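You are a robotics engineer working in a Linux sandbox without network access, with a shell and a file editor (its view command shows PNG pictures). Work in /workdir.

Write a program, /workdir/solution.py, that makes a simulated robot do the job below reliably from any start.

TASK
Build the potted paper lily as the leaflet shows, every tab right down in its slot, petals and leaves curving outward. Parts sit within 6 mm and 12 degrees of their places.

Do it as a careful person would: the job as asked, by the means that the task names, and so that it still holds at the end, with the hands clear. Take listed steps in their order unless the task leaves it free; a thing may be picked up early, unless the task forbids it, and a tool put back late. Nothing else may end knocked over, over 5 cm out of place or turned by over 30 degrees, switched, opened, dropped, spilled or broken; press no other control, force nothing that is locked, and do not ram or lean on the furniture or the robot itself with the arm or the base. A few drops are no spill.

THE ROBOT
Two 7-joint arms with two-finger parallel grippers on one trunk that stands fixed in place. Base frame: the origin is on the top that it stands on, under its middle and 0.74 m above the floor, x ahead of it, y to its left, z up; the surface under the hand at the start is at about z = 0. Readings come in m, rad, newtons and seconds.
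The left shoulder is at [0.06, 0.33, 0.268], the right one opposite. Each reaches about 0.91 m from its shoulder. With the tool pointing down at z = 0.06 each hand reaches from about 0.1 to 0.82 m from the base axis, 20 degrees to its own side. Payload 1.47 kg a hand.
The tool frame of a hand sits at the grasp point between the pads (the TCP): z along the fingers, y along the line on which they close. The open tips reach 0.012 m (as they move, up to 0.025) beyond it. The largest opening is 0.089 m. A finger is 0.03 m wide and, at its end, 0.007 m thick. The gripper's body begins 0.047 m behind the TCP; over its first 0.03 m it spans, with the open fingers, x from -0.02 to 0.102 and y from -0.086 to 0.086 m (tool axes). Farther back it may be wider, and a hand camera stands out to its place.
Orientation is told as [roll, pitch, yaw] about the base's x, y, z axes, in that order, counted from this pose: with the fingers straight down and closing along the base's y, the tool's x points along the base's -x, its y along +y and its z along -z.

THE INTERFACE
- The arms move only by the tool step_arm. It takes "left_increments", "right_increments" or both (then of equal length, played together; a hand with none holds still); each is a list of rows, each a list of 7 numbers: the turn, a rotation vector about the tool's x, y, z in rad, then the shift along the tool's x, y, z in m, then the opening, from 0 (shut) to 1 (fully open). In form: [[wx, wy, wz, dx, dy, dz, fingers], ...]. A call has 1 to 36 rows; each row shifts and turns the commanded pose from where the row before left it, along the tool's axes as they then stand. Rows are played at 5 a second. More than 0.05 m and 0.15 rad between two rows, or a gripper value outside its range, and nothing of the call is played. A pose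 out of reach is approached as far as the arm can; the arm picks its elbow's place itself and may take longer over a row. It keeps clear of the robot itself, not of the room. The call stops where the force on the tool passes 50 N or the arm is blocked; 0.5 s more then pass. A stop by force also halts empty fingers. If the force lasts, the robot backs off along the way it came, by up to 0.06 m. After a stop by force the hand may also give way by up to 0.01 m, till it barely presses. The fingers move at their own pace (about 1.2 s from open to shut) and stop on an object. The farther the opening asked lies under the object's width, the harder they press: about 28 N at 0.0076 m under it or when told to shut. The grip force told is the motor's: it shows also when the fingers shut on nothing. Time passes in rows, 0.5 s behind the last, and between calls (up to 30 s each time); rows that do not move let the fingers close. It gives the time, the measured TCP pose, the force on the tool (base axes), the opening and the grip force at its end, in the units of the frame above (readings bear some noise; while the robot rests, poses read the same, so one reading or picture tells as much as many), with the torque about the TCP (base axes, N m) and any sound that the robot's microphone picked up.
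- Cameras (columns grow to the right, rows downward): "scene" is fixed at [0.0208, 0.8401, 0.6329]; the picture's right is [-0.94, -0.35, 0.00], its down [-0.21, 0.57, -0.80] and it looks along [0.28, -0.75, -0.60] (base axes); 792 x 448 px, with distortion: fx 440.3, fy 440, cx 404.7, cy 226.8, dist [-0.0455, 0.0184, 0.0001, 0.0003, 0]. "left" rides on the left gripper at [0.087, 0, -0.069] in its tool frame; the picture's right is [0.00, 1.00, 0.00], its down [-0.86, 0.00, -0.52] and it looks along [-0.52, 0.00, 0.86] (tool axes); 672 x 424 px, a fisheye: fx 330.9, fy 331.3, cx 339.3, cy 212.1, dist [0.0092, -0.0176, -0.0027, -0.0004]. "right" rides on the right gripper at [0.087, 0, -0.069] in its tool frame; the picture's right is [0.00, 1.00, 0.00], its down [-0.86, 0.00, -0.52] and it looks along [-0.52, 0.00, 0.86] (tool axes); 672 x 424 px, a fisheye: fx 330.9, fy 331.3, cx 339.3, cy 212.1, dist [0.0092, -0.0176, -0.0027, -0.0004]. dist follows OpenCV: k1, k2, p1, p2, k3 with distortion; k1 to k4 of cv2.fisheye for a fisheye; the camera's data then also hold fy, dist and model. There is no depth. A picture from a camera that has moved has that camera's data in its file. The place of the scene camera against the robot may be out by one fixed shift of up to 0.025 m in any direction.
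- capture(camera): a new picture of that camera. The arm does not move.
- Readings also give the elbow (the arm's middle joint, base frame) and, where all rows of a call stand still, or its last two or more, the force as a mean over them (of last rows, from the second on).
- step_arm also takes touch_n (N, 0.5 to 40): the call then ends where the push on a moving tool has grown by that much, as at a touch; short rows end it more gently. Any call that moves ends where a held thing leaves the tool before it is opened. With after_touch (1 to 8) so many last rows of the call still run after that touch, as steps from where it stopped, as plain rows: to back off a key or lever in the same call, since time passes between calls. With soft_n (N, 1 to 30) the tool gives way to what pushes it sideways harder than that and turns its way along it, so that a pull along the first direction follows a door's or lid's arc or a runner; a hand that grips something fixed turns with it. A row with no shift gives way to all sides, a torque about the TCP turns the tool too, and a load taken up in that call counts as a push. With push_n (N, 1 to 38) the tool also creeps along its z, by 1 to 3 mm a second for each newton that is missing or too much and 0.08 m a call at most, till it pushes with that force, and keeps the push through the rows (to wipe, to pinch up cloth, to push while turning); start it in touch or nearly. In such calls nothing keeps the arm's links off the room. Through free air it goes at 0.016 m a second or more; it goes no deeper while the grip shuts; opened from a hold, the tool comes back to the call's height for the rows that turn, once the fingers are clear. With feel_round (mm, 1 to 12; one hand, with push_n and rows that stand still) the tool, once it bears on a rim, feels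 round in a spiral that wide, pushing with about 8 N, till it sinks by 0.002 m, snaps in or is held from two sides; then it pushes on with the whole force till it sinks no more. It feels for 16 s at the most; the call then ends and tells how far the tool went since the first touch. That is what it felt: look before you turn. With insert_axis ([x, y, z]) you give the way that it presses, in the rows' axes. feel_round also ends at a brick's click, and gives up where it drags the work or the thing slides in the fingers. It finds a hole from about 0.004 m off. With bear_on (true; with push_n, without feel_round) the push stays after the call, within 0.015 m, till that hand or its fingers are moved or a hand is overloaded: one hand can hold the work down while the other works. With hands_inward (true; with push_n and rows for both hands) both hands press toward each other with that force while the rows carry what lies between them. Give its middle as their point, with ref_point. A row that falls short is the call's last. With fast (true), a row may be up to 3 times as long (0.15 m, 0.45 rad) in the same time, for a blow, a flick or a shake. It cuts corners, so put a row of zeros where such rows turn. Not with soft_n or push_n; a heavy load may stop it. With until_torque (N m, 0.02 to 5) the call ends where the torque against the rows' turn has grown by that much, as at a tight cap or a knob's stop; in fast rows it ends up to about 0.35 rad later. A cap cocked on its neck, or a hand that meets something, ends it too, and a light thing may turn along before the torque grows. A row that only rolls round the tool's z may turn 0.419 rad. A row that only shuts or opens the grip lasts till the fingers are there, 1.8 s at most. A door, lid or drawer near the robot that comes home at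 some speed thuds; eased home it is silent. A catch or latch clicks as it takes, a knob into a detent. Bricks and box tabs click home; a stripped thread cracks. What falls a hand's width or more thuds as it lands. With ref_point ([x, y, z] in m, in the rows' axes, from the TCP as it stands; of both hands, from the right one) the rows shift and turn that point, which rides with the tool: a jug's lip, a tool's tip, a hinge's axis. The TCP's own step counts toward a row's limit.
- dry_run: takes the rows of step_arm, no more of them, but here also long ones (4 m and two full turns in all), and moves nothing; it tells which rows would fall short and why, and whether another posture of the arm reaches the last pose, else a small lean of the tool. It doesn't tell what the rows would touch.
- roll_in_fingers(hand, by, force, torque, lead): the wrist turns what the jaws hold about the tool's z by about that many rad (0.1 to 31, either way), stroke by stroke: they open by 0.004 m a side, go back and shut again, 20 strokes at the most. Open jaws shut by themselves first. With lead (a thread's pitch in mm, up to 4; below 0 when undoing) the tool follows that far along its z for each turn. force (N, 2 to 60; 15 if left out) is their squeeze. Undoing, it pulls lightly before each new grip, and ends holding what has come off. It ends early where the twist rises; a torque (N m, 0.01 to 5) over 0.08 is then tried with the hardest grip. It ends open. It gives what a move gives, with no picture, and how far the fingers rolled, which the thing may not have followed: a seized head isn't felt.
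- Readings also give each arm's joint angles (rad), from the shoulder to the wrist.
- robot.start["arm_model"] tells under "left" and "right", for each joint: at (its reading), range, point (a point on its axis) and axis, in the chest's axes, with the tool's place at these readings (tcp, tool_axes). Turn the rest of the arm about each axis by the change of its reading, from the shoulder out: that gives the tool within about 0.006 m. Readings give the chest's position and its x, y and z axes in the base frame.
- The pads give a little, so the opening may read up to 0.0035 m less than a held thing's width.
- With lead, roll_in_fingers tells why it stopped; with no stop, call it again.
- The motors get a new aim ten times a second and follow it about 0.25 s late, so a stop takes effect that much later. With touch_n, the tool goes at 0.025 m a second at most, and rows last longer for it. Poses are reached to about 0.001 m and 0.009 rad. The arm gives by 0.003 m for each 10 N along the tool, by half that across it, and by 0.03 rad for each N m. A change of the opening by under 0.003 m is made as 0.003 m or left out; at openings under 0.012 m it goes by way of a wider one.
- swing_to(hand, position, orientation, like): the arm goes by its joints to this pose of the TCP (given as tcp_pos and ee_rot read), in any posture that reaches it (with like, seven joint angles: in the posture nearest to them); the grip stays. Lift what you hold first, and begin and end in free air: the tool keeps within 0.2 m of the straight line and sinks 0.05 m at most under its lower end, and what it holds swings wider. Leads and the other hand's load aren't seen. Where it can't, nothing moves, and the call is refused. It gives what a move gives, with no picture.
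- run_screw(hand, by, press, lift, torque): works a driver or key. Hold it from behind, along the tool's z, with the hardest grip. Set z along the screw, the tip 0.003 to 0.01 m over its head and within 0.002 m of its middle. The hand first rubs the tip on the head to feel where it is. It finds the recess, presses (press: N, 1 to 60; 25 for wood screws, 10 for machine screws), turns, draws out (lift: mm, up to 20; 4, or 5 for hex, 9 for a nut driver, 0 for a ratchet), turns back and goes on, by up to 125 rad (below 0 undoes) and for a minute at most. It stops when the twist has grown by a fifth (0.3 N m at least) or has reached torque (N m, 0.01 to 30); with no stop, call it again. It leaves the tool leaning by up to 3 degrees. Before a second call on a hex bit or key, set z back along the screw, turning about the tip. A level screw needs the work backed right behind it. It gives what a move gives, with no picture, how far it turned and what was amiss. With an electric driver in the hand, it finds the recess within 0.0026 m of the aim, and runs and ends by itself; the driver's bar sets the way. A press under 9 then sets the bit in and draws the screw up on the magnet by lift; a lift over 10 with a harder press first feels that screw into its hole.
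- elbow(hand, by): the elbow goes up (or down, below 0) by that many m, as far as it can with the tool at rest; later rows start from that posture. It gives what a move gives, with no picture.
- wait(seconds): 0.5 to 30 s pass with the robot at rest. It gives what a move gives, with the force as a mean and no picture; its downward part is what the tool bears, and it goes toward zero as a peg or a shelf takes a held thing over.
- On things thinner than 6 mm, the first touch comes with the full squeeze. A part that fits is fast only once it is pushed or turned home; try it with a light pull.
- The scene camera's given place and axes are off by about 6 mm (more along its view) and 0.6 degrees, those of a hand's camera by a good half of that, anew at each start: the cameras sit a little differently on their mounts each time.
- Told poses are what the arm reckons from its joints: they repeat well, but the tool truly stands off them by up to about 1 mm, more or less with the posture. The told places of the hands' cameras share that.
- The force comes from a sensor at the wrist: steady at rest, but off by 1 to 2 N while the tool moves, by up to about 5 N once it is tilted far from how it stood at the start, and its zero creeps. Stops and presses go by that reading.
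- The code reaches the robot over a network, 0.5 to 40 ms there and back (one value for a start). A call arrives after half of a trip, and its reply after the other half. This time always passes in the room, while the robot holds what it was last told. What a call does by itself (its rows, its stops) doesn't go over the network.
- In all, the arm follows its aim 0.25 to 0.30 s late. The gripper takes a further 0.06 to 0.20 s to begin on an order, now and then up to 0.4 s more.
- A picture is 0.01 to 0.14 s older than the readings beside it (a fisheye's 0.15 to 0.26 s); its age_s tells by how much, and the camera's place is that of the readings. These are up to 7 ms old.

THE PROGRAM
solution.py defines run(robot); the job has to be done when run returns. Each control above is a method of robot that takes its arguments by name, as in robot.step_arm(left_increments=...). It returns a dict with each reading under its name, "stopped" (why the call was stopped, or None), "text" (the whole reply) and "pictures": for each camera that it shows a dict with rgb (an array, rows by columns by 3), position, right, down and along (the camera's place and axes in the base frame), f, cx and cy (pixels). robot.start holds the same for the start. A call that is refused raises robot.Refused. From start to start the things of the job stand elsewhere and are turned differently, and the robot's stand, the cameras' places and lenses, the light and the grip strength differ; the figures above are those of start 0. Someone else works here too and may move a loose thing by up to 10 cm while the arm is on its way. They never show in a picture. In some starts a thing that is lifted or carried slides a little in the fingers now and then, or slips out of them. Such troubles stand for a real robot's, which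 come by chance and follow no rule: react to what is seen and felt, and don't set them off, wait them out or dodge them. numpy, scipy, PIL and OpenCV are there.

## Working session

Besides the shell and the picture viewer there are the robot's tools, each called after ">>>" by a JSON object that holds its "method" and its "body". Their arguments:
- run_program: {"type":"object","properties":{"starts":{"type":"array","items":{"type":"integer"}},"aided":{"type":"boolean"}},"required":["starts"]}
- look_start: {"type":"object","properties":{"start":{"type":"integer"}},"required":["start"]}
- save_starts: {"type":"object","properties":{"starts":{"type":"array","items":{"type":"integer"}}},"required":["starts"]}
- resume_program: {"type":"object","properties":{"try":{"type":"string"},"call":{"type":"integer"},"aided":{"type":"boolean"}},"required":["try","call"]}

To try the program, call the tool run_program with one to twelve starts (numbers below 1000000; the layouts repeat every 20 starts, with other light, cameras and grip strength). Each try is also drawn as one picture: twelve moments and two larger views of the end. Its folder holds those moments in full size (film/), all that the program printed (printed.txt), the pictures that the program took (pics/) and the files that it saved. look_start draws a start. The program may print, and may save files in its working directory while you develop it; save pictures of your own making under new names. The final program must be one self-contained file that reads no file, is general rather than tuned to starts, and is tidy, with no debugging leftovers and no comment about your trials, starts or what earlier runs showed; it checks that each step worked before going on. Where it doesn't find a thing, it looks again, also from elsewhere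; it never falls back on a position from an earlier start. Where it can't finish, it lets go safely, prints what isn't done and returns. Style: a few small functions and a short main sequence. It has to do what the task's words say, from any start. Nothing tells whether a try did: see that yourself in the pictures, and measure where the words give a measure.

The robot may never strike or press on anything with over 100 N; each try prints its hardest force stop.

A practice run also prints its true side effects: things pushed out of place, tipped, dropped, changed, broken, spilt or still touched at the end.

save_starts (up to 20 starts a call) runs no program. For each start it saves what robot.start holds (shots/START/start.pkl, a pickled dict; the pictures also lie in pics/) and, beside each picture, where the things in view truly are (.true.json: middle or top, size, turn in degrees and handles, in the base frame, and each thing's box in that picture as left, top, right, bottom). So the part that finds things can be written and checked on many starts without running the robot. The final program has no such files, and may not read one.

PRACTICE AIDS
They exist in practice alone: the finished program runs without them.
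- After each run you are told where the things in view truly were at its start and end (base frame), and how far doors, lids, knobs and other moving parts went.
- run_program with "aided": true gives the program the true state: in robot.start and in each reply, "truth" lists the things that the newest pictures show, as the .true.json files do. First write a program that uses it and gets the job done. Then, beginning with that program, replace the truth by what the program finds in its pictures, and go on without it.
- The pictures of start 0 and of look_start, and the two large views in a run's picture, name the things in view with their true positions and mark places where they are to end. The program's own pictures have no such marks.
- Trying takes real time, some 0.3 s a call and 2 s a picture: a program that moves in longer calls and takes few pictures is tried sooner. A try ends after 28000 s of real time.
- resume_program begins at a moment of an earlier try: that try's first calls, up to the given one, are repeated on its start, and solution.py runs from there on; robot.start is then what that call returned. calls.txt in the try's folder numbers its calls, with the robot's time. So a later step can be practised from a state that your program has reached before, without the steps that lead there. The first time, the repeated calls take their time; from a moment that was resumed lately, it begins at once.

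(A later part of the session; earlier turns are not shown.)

```bash
cd /workdir && cat src/60_task.py
```

```text
# ---------------------------------------------------------------- taking parts

BACK = shift(z=-0.035)
SPRAY_STANDING = np.array([-0.43, 0, 0.9])
NO_WAY = 1000


def cost_of(plan):
    return NO_WAY if plan is None else plan.cost


def plan_grip(arm, part, grips, beside=None, whim=0.0):
    """The best way for an arm to close in on a part with one of these grips and to lift it, or None."""
    if not grips:
        return None
    tools = part.frame @ np.array([grip.frame for grip in grips])
    lines = np.stack([tools @ shift(z=-0.055), tools @ shift(z=-0.025), tools, shift(z=0.025) @ tools], 1)
    costs = np.array([grip.cost for grip in grips]) + rng.uniform(0, whim, len(grips))
    return arm.plan(lines, [hand_spheres(grip.wide) for grip in grips], costs, part, beside)


def insist(planner, *arguments):
    """The first plan that comes of a few searches, which draw on chance; or None."""
    return next(filter(None, (planner(*arguments) for _ in range(5))), None)


def holds(arm):
    return arm.load is not None and arm.width > arm.opening + 0.8 * MM


def check_hold(arm):
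    if not holds(arm):
        raise Setback(f"the {arm.load.kind.name} slipped from the {arm.hand} hand")


def close_in(arm, part, grips, beside=None, whim=0.0):
    """Brings the open hand before a part, and plans the grip anew for as long as its picture differs much."""
    for _ in range(3):
        plan = insist(plan_grip, arm, part, grips, beside, whim)
        if plan is None:
            raise Setback(f"the {arm.hand} hand cannot get at the {part.kind.name}")
        arm.jaws(grips[plan.index].wide)
        arm.go(plan)
        refit(arm.room, part, arm.stereo())
        near = [grip for grip in grips if np.less(gap(part.frame @ grip.frame, plan.line[2]), (0.015, 16)).all()]
        plan = plan_grip(arm, part, near, beside)
        if plan and np.abs(plan.posture - arm.posture).max() < 0.5:
            return near[plan.index]
    raise Setback(f"the {part.kind.name} is not seen clearly enough")


def grasp(arm, part, grips, beside=None, whim=0.0):
    grip = close_in(arm, part, grips, beside, whim)
    tool, arm.opening = part.frame @ grip.frame, grip.wide
    arm.slide(tool @ shift(z=-0.045))
    try:
        arm.slide(tool, 2.5 * MM, touch_n=5)
    except Setback:
        arm.slide(arm.aim @ shift(z=-1.5 * MM))
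    arrived, arm.grip = gap(arm.tool, tool)[0] < 4.5 * MM, grip
    if arrived:
        arm.jaws(grip.asked)
    else:
        arm.shun(arm.posture)
    if not (arrived and max(grip.asked + 0.8 * MM, grip.held - 6 * MM) < arm.width < grip.held + 4 * MM):
        release(arm)
        raise Setback(f"the {arm.hand} hand missed the {part.kind.name}")
    arm.load, arm.hold = part, inv(arm.tool) @ part.frame


def pick(arm, part, grips, whim):
    grasp(take_turn(arm), part, grips, whim=whim)
    arm.slide(shift(z=0.018) @ arm.aim, 2 * MM)
    arm.slide(shift(z=0.012) @ arm.aim)
    check_hold(arm)


def release(arm):
    """Opens the hand and draws it back."""
    arm.load = None
    arm.jaws(arm.grip.wide)
    arm.slide(arm.aim @ BACK, 6 * MM)


def plan_meeting(giver, taker):
    """Where in the air one hand should hold its part so that the other can take it with a final grip."""
    part, room = giver.load, giver.room
    axes = twist(np.c_[np.zeros((1500, 3)), Rotation.random(1500, random_state=rng).as_rotvec()])
    frames = twist(np.c_[rng.uniform((0.15, -0.3, 0.12), (0.45, 0.3, 0.3), (1500, 3)), np.zeros((1500, 3))]) @ axes
    tools = {giver: frames @ inv(giver.hold), taker: frames @ part.kind.final[0].frame}
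    costs = sum(1 - tool[:, :3, 2] @ unit([0.25, -0.7 * arm.side, -0.7]) for arm, tool in tools.items())
    costs += 3 * frames[:, 2, 3] + 10 * np.maximum(0, 0.17 - np.linalg.norm(frames[:, :2, 3] - room.pot[:2, 3], axis=1))
    found = []
    for k in np.argsort(costs)[:60]:
        offer = giver.plan([[tools[giver][k], tools[giver][k] @ BACK]], ignore=part, margin=0.02)
        if offer:
            beside = giver.body(offer.posture, hand_spheres(giver.grip.wide))
            taking = plan_grip(taker, Part(part.kind, frames[k]), part.kind.final, beside)
            found += [(costs[k] + offer.cost + taking.cost, offer)] if taking else []
        if len(found) == 4:
            break
    return min(found, key=lambda pair: pair[0])[1] if found else None


def meet(giver, taker):
    """Holds the part out and has the other hand grip it, too; that hand's pictures show how it is held."""
    part = giver.load
    check_hold(giver)
    take_turn(giver).go(plan_meeting(giver, taker))
    check_hold(giver)
    try:
        grasp(taker, part, part.kind.final, giver.body(giver.posture, hand_spheres(giver.grip.wide)))
    finally:
        giver.hold = inv(giver.tool) @ part.frame


def hand_over(giver, taker):
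    persist(2, meet, giver, taker)
    release(giver)
    check_hold(taker)
    giver.park()


def downward(count):
    """Tool attitudes at random that point more or less down."""
    spins = np.c_[np.zeros((count, 3)), rng.normal(0, 0.45, (count, 2)), np.zeros(count)]
    yaws = np.c_[np.zeros((count, 5)), rng.uniform(-np.pi, np.pi, count)]
    return twist(yaws) @ twist(spins) @ DOWN


def crowding(arm, part, frames):
    """How hard a part would be to get at with both arms, in each of these poses."""
    footprints = carried(frames, part.kind.shape.dots[::4]) * (1, 1, 0) + (0, 0, 0.06)
    spots = footprints.mean(1)[:, :2]
    posts = [arm.room.pot[:2, 3], (0, 0), arm.chain.column[0, :2], arm.other.chain.column[0, :2]]
    return (100 * np.maximum(0, 0.05 - arm.room.distance(footprints, part).min(1)) + 10 * np.abs(spots[:, 1])
            + 50 * np.maximum(0, (0.19, 0.22, 0.17, 0.17) - cdist(spots, posts)).sum(1))


def lay_down(arm):
    """Lays the held part on a free spot; the leaf spray best on its back, and with room to topple."""
    part, hand, count = arm.load, arm.hand_shape(), 600
    if not holds(arm):
        part.lost, arm.load = True, None
        return
    frames = downward(count) @ arm.hold
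    farthest = arm.room.site[0, 3] + (0.05 if part.kind is SPRAY else 0.14)
    spots = np.c_[rng.uniform((0.13, -0.45), (farthest, 0.45), (count, 2)), np.full(count, 0.05)]
    frames[:, :3, 3] = spots - frames[:, :3, :3] @ part.kind.shape.middle
    tools = frames @ inv(arm.hold)
    spheres = carried(tools, hand)
    tools[:, 2, 3] += 0.013 - (spheres[..., 2] - spheres[..., 3]).min(1)
    heights = carried(tools @ arm.hold, part.kind.shape.middle[None])[:, 0, 2]
    standing = frames[:, 2, :3] @ SPRAY_STANDING if part.kind is SPRAY else 0
    lines = np.stack([tools @ shift(z=-0.05), tools @ shift(z=-0.025), tools], 1)
    plan = arm.plan(lines, hand, 60 * heights + crowding(arm, part, frames) + 8 * standing, part)
    arm.go(plan)
    with contextlib.suppress(Setback):
        arm.slide(plan.line[-1], 3 * MM, touch_n=4)
    release(arm)


def plan_nudge(arm, part):
    """The best way for an arm's shut fingers to come down beside a part and push it toward open ground, or None."""
    room, hand, count = arm.room, hand_spheres(0), 2000
    dots = apply(part.frame, part.kind.shape.dots)
    tools, aims = downward(count), dots[rng.integers(len(dots), size=count)]
    tools[:, :3, 3] = aims - tools[:, :3, 2] * (finger_tip(0) - 5 * MM)
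    ways = np.c_[unit(rng.normal(size=(count, 2))), np.zeros((count, 4))]
    start, end = twist(-0.03 * ways) @ tools, twist(0.045 * ways) @ tools
    lines = np.stack([start @ shift(z=-0.05), start @ shift(z=-0.025), start, tools, end, end @ BACK], 1)
    costs = crowding(arm, part, twist(0.045 * ways) @ part.frame) + 50 * np.linalg.norm(aims - part.middle, axis=1)
    costs += 200 * aims[:, 2] + 1000 * np.maximum(0, 6 * MM - room.clearance(carried(lines[:, 1:3], hand)).min(1))
    for length in (0.02, 0.045):
        costs += 100 * (room.distance(dots[::4] + length * ways[:, None, :3] + (0, 0, 3 * MM), part) < MM).mean(1)
    return arm.plan(lines, hand, costs, part)


def nudge(arms, part):
    """Pushes a lying part a little way, so that it may be gripped where it ends."""
    arm, plan = min(((arm, plan_nudge(arm, part)) for arm in arms), key=lambda pair: cost_of(pair[1]))
    take_turn(arm).jaws(0)
    arm.go(plan)
    with contextlib.suppress(Setback):
        arm.slide(plan.line[2], 2.5 * MM, touch_n=3)
        arm.slide(plan.line[4], 2.5 * MM, touch_n=3)
    arm.slide(arm.aim @ BACK, 6 * MM)


# ---------------------------------------------------------------- setting parts

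def plan_seat(arm, seat, hold, width):
    """The best way for an arm to bring a part that it holds like this into a seat, or None."""
    stages = [stage @ inv(hold) for stage in (seat.kind.hover, shift(z=0.025), shift(z=TAB), np.eye(4))]
    stages.insert(3, stages[3] @ BACK)
    lines = [arm.room.pot @ seat.frame @ turn("z", angle) @ stages for angle in seat.kind.turns]
    return arm.plan(lines, hand_spheres(width), ignore=arm.load)


def side_view(arm):
    """The other hand's picture of the held part from the side, in a list that is empty if there is no room for it."""
    views, sides = [], np.add.outer(heading(arm.tool @ turn("z", 90)) + np.array([0, 180]), (-40, -20, 0, 20, 40))
    with contextlib.suppress(Setback):
        views.append(look(arm.other, [arm.load.middle], sides.ravel(), (25, 40), 0.2, beside=arm.body(arm.posture)))
    take_turn(arm)
    return views


def take_aim(arm, seat, both_cameras):
    """Hovers by the seat; gives the tool's pose at which the part would sit in it, and whether the hole was seen.

    Where one picture shows both the part and the hole, the camera's own errors cancel.
    """
    part, room = arm.load, arm.room
    for _ in range(3):
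        plan = insist(plan_seat, arm, seat, arm.hold, arm.grip.wide)
        if plan is None:
            raise Setback(f"the {arm.hand} hand cannot set the {seat.name} as it holds it")
        place = plan.line[-1] @ arm.hold
        if gap(arm.tool, plan.line[0])[0] < 0.06 and np.abs(plan.posture - arm.posture).max() < 0.4:
            arm.slide(plan.line[0])
        else:
            arm.go(plan)
        view, before = arm.snap(), arm.hold
        refit(room, part, [view] + (side_view(arm) if both_cameras else []), least=0.4)
        arm.hold = inv(arm.tool) @ part.frame
        if np.less(gap(before, arm.hold), (6 * MM, 6)).all():
            break
    hole = spot_hole(view, place, seat.kind is STAMEN, 4 * MM)
    return (place if hole is None else pose(hole, place[:3, :3])) @ inv(arm.hold), hole is not None


def lower(arm, seated):
    """Feels the part down its hole, giving way sideways where it rubs; tells if it went right down."""
    arm.slide(shift(z=TAB + 3 * MM) @ seated, 4 * MM, still=3)
    zero, place, rubs = arm.read("mean force"), np.array([0, 0, TAB + 1.5 * MM]), 0
    while rubs < 7:
        arm.slide(shift(*place) @ seated, still=3)
        force = arm.read("mean force") - zero
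        if place[2] < -12 * MM:
            raise Setback(f"the {arm.load.kind.name} meets nothing")
        if place[2] < 3 * MM:
            if force[2] > 2.6:
                return True
            place += np.r_[np.clip(0.15 * force[:2], -0.3, 0.3), -1] * MM
        elif force[2] > arm.load.kind.rub:
            rubs += 1
            place += np.r_[np.clip(0.45 * force[:2], -0.45, 0.45), -0.3 * (force[2] < 2 * arm.load.kind.rub)] * MM
        else:
            place += np.r_[0.2 * force[:2] * (np.abs(force[:2]) > 0.5), -0.8 if place[2] > 9.5 * MM else -1.5] * MM
    return False


def insert(arm, seat):
    """Sets the held part in its seat, aiming ever farther round the hole. The stamen hides its own tab from above."""
    part = arm.load
    aims = [(0, 0)] * 3 + [(1, angle) for angle in (0, 180, 90, 270)] + [(2, angle) for angle in range(0, 360, 60)]
    for count, (steps, angle) in enumerate(aims):
        seated, hole_seen = take_aim(arm, seat, count > 1 or part.kind is STAMEN)
        if count > 1 and not hole_seen:
            raise Setback(f"the hole for the {seat.name} is not where it should be")
        seated = shift(*(turn("z", angle) @ shift(steps * part.kind.step))[:3, 3]) @ seated
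        arm.slide(shift(z=0.025) @ seated)
        try:
            if lower(arm, seated):
                break
        except Setback:
            arm.slide(shift(z=0.033) @ arm.aim, 3 * MM)
            raise
        arm.slide(shift(z=0.025 + seated[2, 3] - arm.aim[2, 3]) @ arm.aim, 3 * MM)
    else:
        raise Setback(f"the {seat.name} does not go in")
    release(arm)
    check_seat(arm, part, seat)


def sits(room, part, seat):
    """Tells by its pose whether a part is right down in a seat."""
    local = inv(room.pot @ seat.frame) @ part.frame
    angle = min(gap(turn("z", angle), local)[1] for angle in seat.kind.turns)
    return np.linalg.norm(local[:3, 3]) < 6 * MM and local[2, 3] < 4 * MM and angle < 11


def check_seat(arm, part, seat):
    """Marks a part as seated once pictures from two or more sides show that it is."""
    views, place = [arm.snap()], arm.room.pot @ seat.frame
    for sides in ((-90, -60, 60, 90), (-100, -80, -45, -20), (20, 45, 80, 100)):
        with contextlib.suppress(Setback):
            views.append(look(arm, [place[:3, 3] + (0, 0, 0.03)], np.add(heading(place), sides), (40, 50, 65), 0.19))
            refit(arm.room, part, views, COLLAR)
            if sits(arm.room, part, seat):
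                part.seat = seat
                return
    raise Setback(f"the {seat.name} does not sit right")


# ---------------------------------------------------------------- the job

def fetchings(arms, part):
    """For each arm, the cheapest way to get the part into its hand: its cost, the arm that picks, and the grips."""
    kind, ways = part.kind, {arm: [] for arm in arms}
    for grips in (kind.final, kind.passing, kind.others):
        for picker in arms:
            cost = cost_of(plan_grip(picker, part, grips)) + 5 * picker.room.snags(part).count((picker, grips))
            ways[picker].append((cost + (0 if grips is kind.final else 12), picker, grips))
            ways[picker.other].append((cost + (4 if grips is kind.passing else 12), picker, grips))
        if all(min(way[0] for way in ways[arm]) < 12 for arm in arms):
            break
    return {arm: min(ways[arm], key=lambda way: way[0]) for arm in arms}


def choose(arms, room, seat):
    """The part and the arm for a seat, chosen so that the later seats can be served too, and how to fetch the part."""
    parts = [part for part in room.parts if part.kind is seat.kind and not part.seat]
    if not parts:
        raise Setback(f"no {seat.kind.name} is to be seen")
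    seats = [later for later in SEATS[SEATS.index(seat):] if later.kind is seat.kind][:len(parts)]
    setting = np.mean([[[cost_of(plan_seat(arm, later, inv(grip.frame), grip.wide)) for arm in arms] for later in seats]
                       for grip in seat.kind.final[:2]], 0)
    ways = [fetchings(arms, part) for part in parts]
    known = room.parts
    room.parts = known + [Part(later.kind, room.pot @ later.frame) for later in seats[:-1]]
    hindered = [fetchings(arms, part) for part in parts] if len(seats) > 1 else ways
    room.parts = known
    now, last = (np.array([[way[arm][0] for arm in arms] for way in each]) for each in (ways, hindered))
    urgency = np.where(now < NO_WAY, np.clip(last - now, 0, 30), -30)
    costs = setting[:, None] + now + np.linspace(0, 1, len(seats))[:, None, None] ** 0.5 * urgency
    index = linear_sum_assignment(costs.min(2))[1][0]
    arm = arms[costs[0, index].argmin()]
    return parts[index], arm, *ways[index][arm][1:]


def free_hands(arms):
    """Lays down what the hands hold and takes them out of the way."""
    for arm in sorted(arms, key=holds):
        if arm.load:
            persist(4, lay_down, arm)
        with contextlib.suppress(Setback):
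            persist(2, arm.park)


def fill(arms, room, seat, attempts):
    """One attempt to fill a seat; later ones begin by looking at everything anew."""
    attempt = next(attempts)
    if attempt:
        free_hands(arms)
        survey(arms, room)
    for part in room.parts:
        if part.kind is seat.kind and sits(room, part, seat):
            part.seat = seat
            return
    part, setter, picker, grips = choose(arms, room, seat)
    room.tried.append((part.middle, (picker, grips)))
    if len(room.snags(part)) % 4 == 0 and part.middle[2] < 0.045:
        nudge(arms, part)
        raise Setback(f"the {part.kind.name} had to be nudged to where it can be taken")
    pick(picker, part, grips, 0.4 * attempt)
    if picker is not setter and grips is part.kind.passing:
        hand_over(picker, setter)
    elif picker is not setter or grips is not part.kind.final:
        raise Setback(f"the {part.kind.name} has to be laid where it can be taken better")
    insert(setter, seat)


def inspect(arms, room):
    """Looks at the flower from all round and frees the seats that have lost their part; petals hide the stamen."""
    views = []
    for arm in arms:
        for azimuths in np.array([(25, 45, 65), (115, 135, 155)]):
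            with contextlib.suppress(Setback):
                views.append(look(take_turn(arm), [room.head], arm.side * azimuths, (40, 50, 60), 0.26))
    follow_pot(room, views)
    for part in (part for part in room.parts if part.seat and part.kind is not STAMEN and len(views) > 1):
        with contextlib.suppress(Setback):
            refit(room, part, views, COLLAR)
        if part.lost or not sits(room, part, part.seat):
            part.seat = None


def empty_seats(room):
    return [seat for seat in SEATS if all(part.seat is not seat for part in room.parts)]


def run(robot):
    room, readings = Room(), dict(robot.start)
    arms = left, right = [Arm(robot, readings, room, hand) for hand in HANDS]
    left.other, right.other = right, left
    try:
        survey(arms, room, persist(3, get_bearings, arms, room))
        for first in (0, 1):
            for seat in empty_seats(room):
                persist(18, fill, arms, room, seat, itertools.count(first))
            inspect(arms, room)
            if not empty_seats(room):
                break
    except Setback as setback:
        print(f"Giving up: {setback}")
    with contextlib.suppress(Setback):
        free_hands(arms)
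    missing = ", ".join(seat.name for seat in empty_seats(room))
    print(f"Not done: {missing}" if missing else "The lily is built.")
```

```bash
cd /workdir && cat dev/build.sh dev/trouble.py dev/debug.py dev/nudge.py | head -220; cat dev/all.sh; diff -r src dev/src_027
```

```text
#!/bin/bash
# build.sh            -> clean solution.py
# build.sh a.py b.py  -> solution.py with dev files appended
cd /workdir
python3 - "$@" <<'P'
import sys,glob
parts=[open(f).read().strip('\n') for f in sorted(glob.glob('src/*.py'))+sys.argv[1:]]
open('solution.py','w').write('\n\n\n'.join(parts)+'\n')
P
python3 -m py_compile solution.py && wc -l solution.py
# ---- dev only: lays the spray standing and drops parts on the way, to practise the recovery
_ins, _lay2, _ch2, _stand, _hop = insert, lay_down, choose, SPRAY_STANDING, Arm.hop
TROUBLE = {}
def trouble():
    if not TROUBLE:
        R = np.random.default_rng(int(abs(sum(REC[0].start['pictures']['scene']['position'])) * 1e6))
        TROUBLE.update(stand=R.random() < .5, drops={SPRAY: 1, STAMEN: 1, PETAL: 3}, R=R); TROUBLE['drops'][SPRAY] -= TROUBLE['stand']; log('TROUBLE', TROUBLE['stand'])
    return TROUBLE
def insert(arm, seat):
    if seat.kind is SPRAY and trouble()['stand']: raise Setback('practice: stand the spray')
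    _ins(arm, seat)
def lay_down(arm):
    global SPRAY_STANDING
    SPRAY_STANDING = -_stand if trouble()['stand'] else _stand
    trouble()['stand'] = False
    p = arm.load; _lay2(arm); log('   up at release', p.frame[2, :3])
def choose(arms, room, seat):
    r = _ch2(arms, room, seat); log('   up', r[0].frame[2, :3]); return r
def hop(s, posture, target=None, halvings=2):
    T = trouble()
    if s.load and holds(s) and T['drops'][s.load.kind] > 0 and T['R'].random() < (.25 if s.load.kind is PETAL else .7):
        T['drops'][s.load.kind] -= 1; _hop(s, s.posture + T['R'].uniform(.1, .9) * (posture - s.posture)); s.jaws(min(.089, s.width + .02))
        raise Setback(f'practice: dropped the {s.load.kind.name} at {s.tool[:3, 3]}')
    _hop(s, posture, target, halvings)
Arm.hop = hop
# ---- dev only: records every call so that a run can be replayed offline
import pickle, time, traceback, sys
np.set_printoptions(precision=3, suppress=True, linewidth=200)
LOG = open('log.txt', 'w'); CASES = open('refits.pkl', 'wb')
def log(*a):
    print(*a, file=LOG); LOG.flush()
class Recorder:
    def __init__(s, robot):
        s.robot, s.start, s.Refused, s.file, s.n, s.truth = robot, robot.start, robot.Refused, open('rec.pkl', 'wb'), 0, []
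        s.save(robot.start)
    def save(s, x):
        if isinstance(x, dict) and x.get('pictures'):
            x = dict(x); x['pictures'] = {k: dict(p, rgb=cv2.imencode('.png', p['rgb'])[1]) for k, p in x['pictures'].items()}
        pickle.dump(x, s.file); s.file.flush()
    def __getattr__(s, name):
        def f(**kw):
            s.n += 1
            try: r = getattr(s.robot, name)(**kw)
            except s.Refused as e:
                s.save((name, kw)); s.save(str(e)); log(s.n, name, 'REFUSED', kw.get('hand'), np.round(kw.get('like', 0), 2)); raise
            for line in r.get('text', '').split('\n'):
                if 'leant' in line or 'other arm' in line: log('!! SETBACK CONTACT', line); print('CONTACT', s.n, line[:120])
            s.save((name, kw)); s.save(r); s.truth = r.get('truth', s.truth)
            h = kw.get('hand') or ('left' if 'left_increments' in kw else 'right' if 'right_increments' in kw else None)
            if h and h + '_tcp_pos' in r:
                q = np.array(r[h + '_joint angles'])
                log(s.n, r['clock'], name[:5], h[0], np.array(r[h + '_tcp_pos']) * 1000, 'q', q.round(2), 'F', r.get(h + '_mean force', r[h + '_wrist_force']), 'w', r[h + '_width'], r[h + '_grasp_force'],
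                    ('dq %.3f' % np.abs(q - kw['like']).max()) if 'like' in kw else '', r['stopped'] or '', r.get('sound') or '')
            elif name == 'capture': log(s.n, 'capture', kw['camera'])
            return r
        return f
def _tile(view, shape, frame, size=300):
    p = view.outline(shape, frame)[1]
    if len(p) < 2: return np.zeros((size, size, 3), np.uint8)
    m = (p.min(0) + p.max(0)) / 2; z = size / ((p.max(0) - p.min(0)).max() + 40); A = np.array([[z, 0, size / 2 - z * m[0]], [0, z, size / 2 - z * m[1]]])
    im = cv2.warpAffine((255 * (view.image[:, :, ::-1] / 255.) ** .7).astype(np.uint8), A, (size, size), flags=cv2.INTER_CUBIC)
    for u in p[::2] * z + A[:, 2]: cv2.circle(im, tuple(np.round(u).astype(int)), 1, (255, 255, 0), -1)
    return im
REC = [None]; TILES = []
_refit, _run, _best_fit, _spot_hole, _vi, _sits, _choose, _survey, _lower, _grasp, _lay = refit, run, best_fit, spot_hole, View.__init__, sits, choose, survey, lower, grasp, lay_down
LAST = []
def _view_init(s, p, m):
    _vi(s, p, m); s.raw = (dict({k: v for k, v in p.items() if k != 'rgb'}, png=cv2.imencode('.png', p['rgb'])[1]), m)
View.__init__ = _view_init
def best_fit(trials, least):
    def wrap(t):
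        def g():
            r = t(); LAST.append(r[1].round(2)); return r
        return g
    return _best_fit([wrap(t) for t in trials], least)
def refit(room, part, views, *a, **k):
    before = part.frame; LAST.clear(); ok = 'FAIL'; who = sys._getframe(1).f_code.co_name
    try:
        _refit(room, part, views, *a, **k); ok = ''
    finally:
        pickle.dump(dict(kind=part.kind.name, prior=before, views=[(*v.raw, np.packbits(v.hidden)) for v in views], truth=REC[0].truth, n=REC[0].n, pot=room.pot, who=who), CASES); CASES.flush()
        d = untwist(inv(before) @ part.frame)
        log('   refit', len(TILES), who, part.kind.name, *LAST, 'truth', truth_error(part), 'moved', (d[:3] * 1000).round(1), np.degrees(d[3:]).round(1), ok)
        for v in views:
            t = _tile(v, part.kind.shape, part.frame, 200); cv2.putText(t, f'{len(TILES)} c{REC[0].n} {ok}', (4, 16), 0, .5, (255, 255, 255), 2); TILES.append(t)
        T = TILES + [0 * t] * (-len(TILES) % 9)
        cv2.imwrite('tiles.png', np.vstack([np.hstack(T[i:i + 9]) for i in range(0, len(T), 9)]))
def truth_error(part):
    v = part.kind.shape.vertices; c = apply(part.frame, (v.min(0) + v.max(0)) / 2 if part.kind is not STAMEN else (0, 0, .0355))
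    T = [t for t in REC[0].truth if part.kind.name in t['name']]
    if not T: return None
    t = min(T, key=lambda t: np.linalg.norm(t['centre'] - c))
    return np.r_[(c - t['centre']) * 1000, np.degrees(np.arccos(part.frame[2, 2])) - t['tilt']].round(1)
def spot_hole(view, frame, is_round, reach):
    r = _spot_hole(view, frame, is_round, reach)
    if reach > 2.6 * MM: log('   hole', None if r is None else apply(inv(frame), r)[:2] * 1000)
    return r
def sits(room, part, seat):
    d = untwist(inv(room.pot @ seat.frame) @ part.frame); r = _sits(room, part, seat)
    log('   seat', seat.name, (d[:3] * 1000).round(1), np.degrees(d[3:]).round(1), r); return r
def choose(arms, room, seat):
    r = part, setter, picker, grips = _choose(arms, room, seat)
    log('chosen', seat.name, part.middle, 'set', setter.hand, 'pick', picker.hand, 'final' if grips is part.kind.final else 'passing' if grips is part.kind.passing else 'others'); return r
def survey(arms, room, *a):
    _survey(arms, room, *a); log('surveyed', len(room.parts), *(p.kind.name[:2] + str((p.middle * 1000).round().astype(int)) for p in room.parts if not p.seat))
def lower(arm, seated):
    r = _lower(arm, seated); log('   lowered', r, ((arm.tool[:3, 3] - seated[:3, 3]) * 1000).round(1)); return r
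def grasp(arm, part, *a, **k):
    _grasp(arm, part, *a, **k); log('   grasped', arm.hand, part.kind.name, 'at', (apply(arm.grip.frame, (0, 0, .022)) * 1000).round(), 'w', arm.width)
_cal, _fb = calibrate, follow_board
def calibrate(arm, views, pot):
    r = _cal(arm, views, pot); t = [t['centre'] for t in REC[0].truth if 'pot' in t['name']]
    log('calibrated', arm.hand, (untwist(arm.mount)[:3] * 1000).round(1), 'pot err', t and ((r[:2, 3] - t[0][:2]) * 1000).round(1), len(views)); return r
def follow_board(room, views):
    b = room.board; log('   board', np.round(gap(fit_board(views, b), b), 4)); _fb(room, views)
    if room.board is not b: log('!! SETBACK board moved')
_fp = follow_pot
def follow_pot(room, views):
    b = room.pot; _fp(room, views); t = [t for t in REC[0].truth if 'pot' in t['name']]
    if room.pot is not b: log('!! SETBACK pot moved', np.round(gap(b, room.pot), 4), t and ((room.pot[:2, 3] - t[0]['centre'][:2]) * 1000).round(1), heading(room.pot), t and t[0]['yaw'])
def lay_down(arm):
    p = arm.load; _lay(arm); log('   laid', p.kind.name, p.middle)
_init = Setback.__init__
def _logged(s, *a):
    _init(s, *a)
    if 'was refused' not in a[0]: log('!! SETBACK', *a)
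Setback.__init__ = _logged
def run(robot):
    REC[0] = Recorder(robot); t = time.time()
    _run(REC[0]); print('real', round(time.time() - t), 'calls', REC[0].n)
def plan_nudge(arm, part):
    room, hand, count = arm.room, hand_spheres(0), 1500
    dots = apply(part.frame, part.kind.shape.dots)
    ways = unit(np.c_[rng.normal(size=(count, 2)), np.zeros(count)])
    spins = np.c_[np.zeros((count, 3)), rng.normal(0, 0.5, (count, 2)), np.zeros(count)]
    yaws = np.c_[np.zeros((count, 5)), rng.uniform(-np.pi, np.pi, count)]
    tools = twist(spins) @ twist(yaws) @ DOWN
    aims = dots[rng.integers(len(dots), size=count)]
    tools[:, :3, 3] = aims - tools[:, :3, 2] * (finger_tip(0) - 4 * MM)
    before, after = (twist(np.c_[ways * length, np.zeros((count, 3))]) @ tools for length in (-0.025, 0.05))
    lines = np.stack([before @ shift(z=-0.05), before @ shift(z=-0.025), before, tools, after], 1)
    free = room.clearance(carried(lines[:, 1:3], hand)).min(1) > 2 * MM
    landing = (dots[::4] + 0.05 * ways[free, None]) * (1, 1, 0) + (0, 0, 0.06)
    gaps = np.minimum(room.distance(landing, part), cdist(landing.reshape(-1, 3), [(0, 0, .06), (.06, .33, .06), (.06, -.33, .06)]).min(1).reshape(landing.shape[:2]) - .1)
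    costs = 300 * np.maximum(0, 0.05 - gaps).mean(1) + 50 * np.linalg.norm(aims[free] - part.middle, axis=1)
    return arm.plan(lines[free], hand, costs, part) if free.any() else None
#!/bin/bash
# dev/all.sh [starts]: the fake robot on two CPUs
cd /workdir; export OMP_NUM_THREADS=1
rm -f /tmp/fake_*.txt
for k in ${@:-$(seq 0 19)}; do echo $k; done | xargs -P2 -I{} sh -c 'timeout 400 python3 dev/fake.py {} > /tmp/fake_{}.txt 2>&1'
for k in ${@:-$(seq 0 19)}; do grep -v "is built" /tmp/fake_$k.txt | cut -c1-200 | head -14 | tr '\n' '|'; echo; done
diff -r src/00_head.py dev/src_027/00_head.py
10c10
< from dataclasses import dataclass, replace
---
> from dataclasses import dataclass, field, replace
diff -r src/40_motion.py dev/src_027/40_motion.py
21a22
>     snags: list = field(default_factory=list)
36c37
<         self.parts, self.tried = [], []
---
>         self.parts = []
42,45d42
< 
<     def snags(self, part):
<         """The ways that were tried in vain to fetch a part from where it is."""
<         return [way for place, way in self.tried if np.linalg.norm(place - part.middle) < 0.02]
diff -r src/60_task.py dev/src_027/60_task.py
5,9d4
< NO_WAY = 1000
< 
< 
< def cost_of(plan):
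<     return NO_WAY if plan is None else plan.cost
124,139d118
< def downward(count):
<     """Tool attitudes at random that point more or less down."""
<     spins = np.c_[np.zeros((count, 3)), rng.normal(0, 0.45, (count, 2)), np.zeros(count)]
<     yaws = np.c_[np.zeros((count, 5)), rng.uniform(-np.pi, np.pi, count)]
<     return twist(yaws) @ twist(spins) @ DOWN
< 
< 
< def crowding(arm, part, frames):
<     """How hard a part would be to get at with both arms, in each of these poses."""
<     footprints = carried(frames, part.kind.shape.dots[::4]) * (1, 1, 0) + (0, 0, 0.06)
<     spots = footprints.mean(1)[:, :2]
<     posts = [arm.room.pot[:2, 3], (0, 0), arm.chain.column[0, :2], arm.other.chain.column[0, :2]]
<     return (100 * np.maximum(0, 0.05 - arm.room.distance(footprints, part).min(1)) + 10 * np.abs(spots[:, 1])
<             + 50 * np.maximum(0, (0.19, 0.22, 0.17, 0.17) - cdist(spots, posts)).sum(1))
< 
< 
141,142c120,121
<     """Lays the held part on a free spot; the leaf spray best on its back, and with room to topple."""
<     part, hand, count = arm.load, arm.hand_shape(), 600
---
>     """Lays the held part on a free spot, best on one that both arms reach; the leaf spray best on its back."""
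>     part, room, hand, count = arm.load, arm.room, arm.hand_shape(), 600
146,147c125,128
<     frames = downward(count) @ arm.hold
<     farthest = arm.room.site[0, 3] + (0.05 if part.kind is SPRAY else 0.14)
---
>     spins = np.c_[np.zeros((count, 3)), rng.normal(0, 0.45, (count, 2)), np.zeros(count)]
>     yaws = np.c_[np.zeros((count, 5)), rng.uniform(-np.pi, np.pi, count)]
>     frames = twist(yaws) @ twist(spins) @ DOWN @ arm.hold
>     farthest = room.site[0, 3] + (0.05 if part.kind is SPRAY else 0.14)
153a135,137
>     footprints = carried(frames, part.kind.shape.dots[::4]) * (1, 1, 0) + (0, 0, 0.06)
>     crowding = np.maximum(0, 0.05 - room.distance(footprints, part).min(1)) + np.abs(spots[:, 1]) / 10
>     crowding += np.maximum(0, (0.19, 0.22) - cdist(spots[:, :2], [room.pot[:2, 3], (0, 0)])).sum(1) / 2
156c140
<     plan = arm.plan(lines, hand, 60 * heights + crowding(arm, part, frames) + 8 * standing, part)
---
>     plan = arm.plan(lines, hand, 60 * heights + 100 * crowding + 8 * standing, part)
163,189d146
< def plan_nudge(arm, part):
<     """The best way for an arm's shut fingers to come down beside a part and push it toward open ground, or None."""
<     room, hand, count = arm.room, hand_spheres(0), 2000
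<     dots = apply(part.frame, part.kind.shape.dots)
<     tools, aims = downward(count), dots[rng.integers(len(dots), size=count)]
<     tools[:, :3, 3] = aims - tools[:, :3, 2] * (finger_tip(0) - 5 * MM)
<     ways = np.c_[unit(rng.normal(size=(count, 2))), np.zeros((count, 4))]
<     start, end = twist(-0.03 * ways) @ tools, twist(0.045 * ways) @ tools
<     lines = np.stack([start @ shift(z=-0.05), start @ shift(z=-0.025), start, tools, end, end @ BACK], 1)
<     costs = crowding(arm, part, twist(0.045 * ways) @ part.frame) + 50 * np.linalg.norm(aims - part.middle, axis=1)
<     costs += 200 * aims[:, 2] + 1000 * np.maximum(0, 6 * MM - room.clearance(carried(lines[:, 1:3], hand)).min(1))
<     for length in (0.02, 0.045):
<         costs += 100 * (room.distance(dots[::4] + length * ways[:, None, :3] + (0, 0, 3 * MM), part) < MM).mean(1)
<     return arm.plan(lines, hand, costs, part)
< 
< 
< def nudge(arms, part):
<     """Pushes a lying part a little way, so that it may be gripped where it ends."""
<     arm, plan = min(((arm, plan_nudge(arm, part)) for arm in arms), key=lambda pair: cost_of(pair[1]))
<     take_turn(arm).jaws(0)
<     arm.go(plan)
<     with contextlib.suppress(Setback):
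<         arm.slide(plan.line[2], 2.5 * MM, touch_n=3)
<         arm.slide(plan.line[4], 2.5 * MM, touch_n=3)
<     arm.slide(arm.aim @ BACK, 6 * MM)
< 
< 
298a256,262
> NO_WAY = 1000
> 
> 
> def cost_of(plan):
>     return NO_WAY if plan is None else plan.cost
> 
> 
304c268
<             cost = cost_of(plan_grip(picker, part, grips)) + 5 * picker.room.snags(part).count((picker, grips))
---
>             cost = cost_of(plan_grip(picker, part, grips)) + 5 * part.snags.count((picker, grips))
353,356c317
<     room.tried.append((part.middle, (picker, grips)))
<     if len(room.snags(part)) % 4 == 0 and part.middle[2] < 0.045:
<         nudge(arms, part)
<         raise Setback(f"the {part.kind.name} had to be nudged to where it can be taken")
---
>     part.snags.append((picker, grips))
392c353
<                 persist(18, fill, arms, room, seat, itertools.count(first))
---
>                 persist(14, fill, arms, room, seat, itertools.count(first))
```

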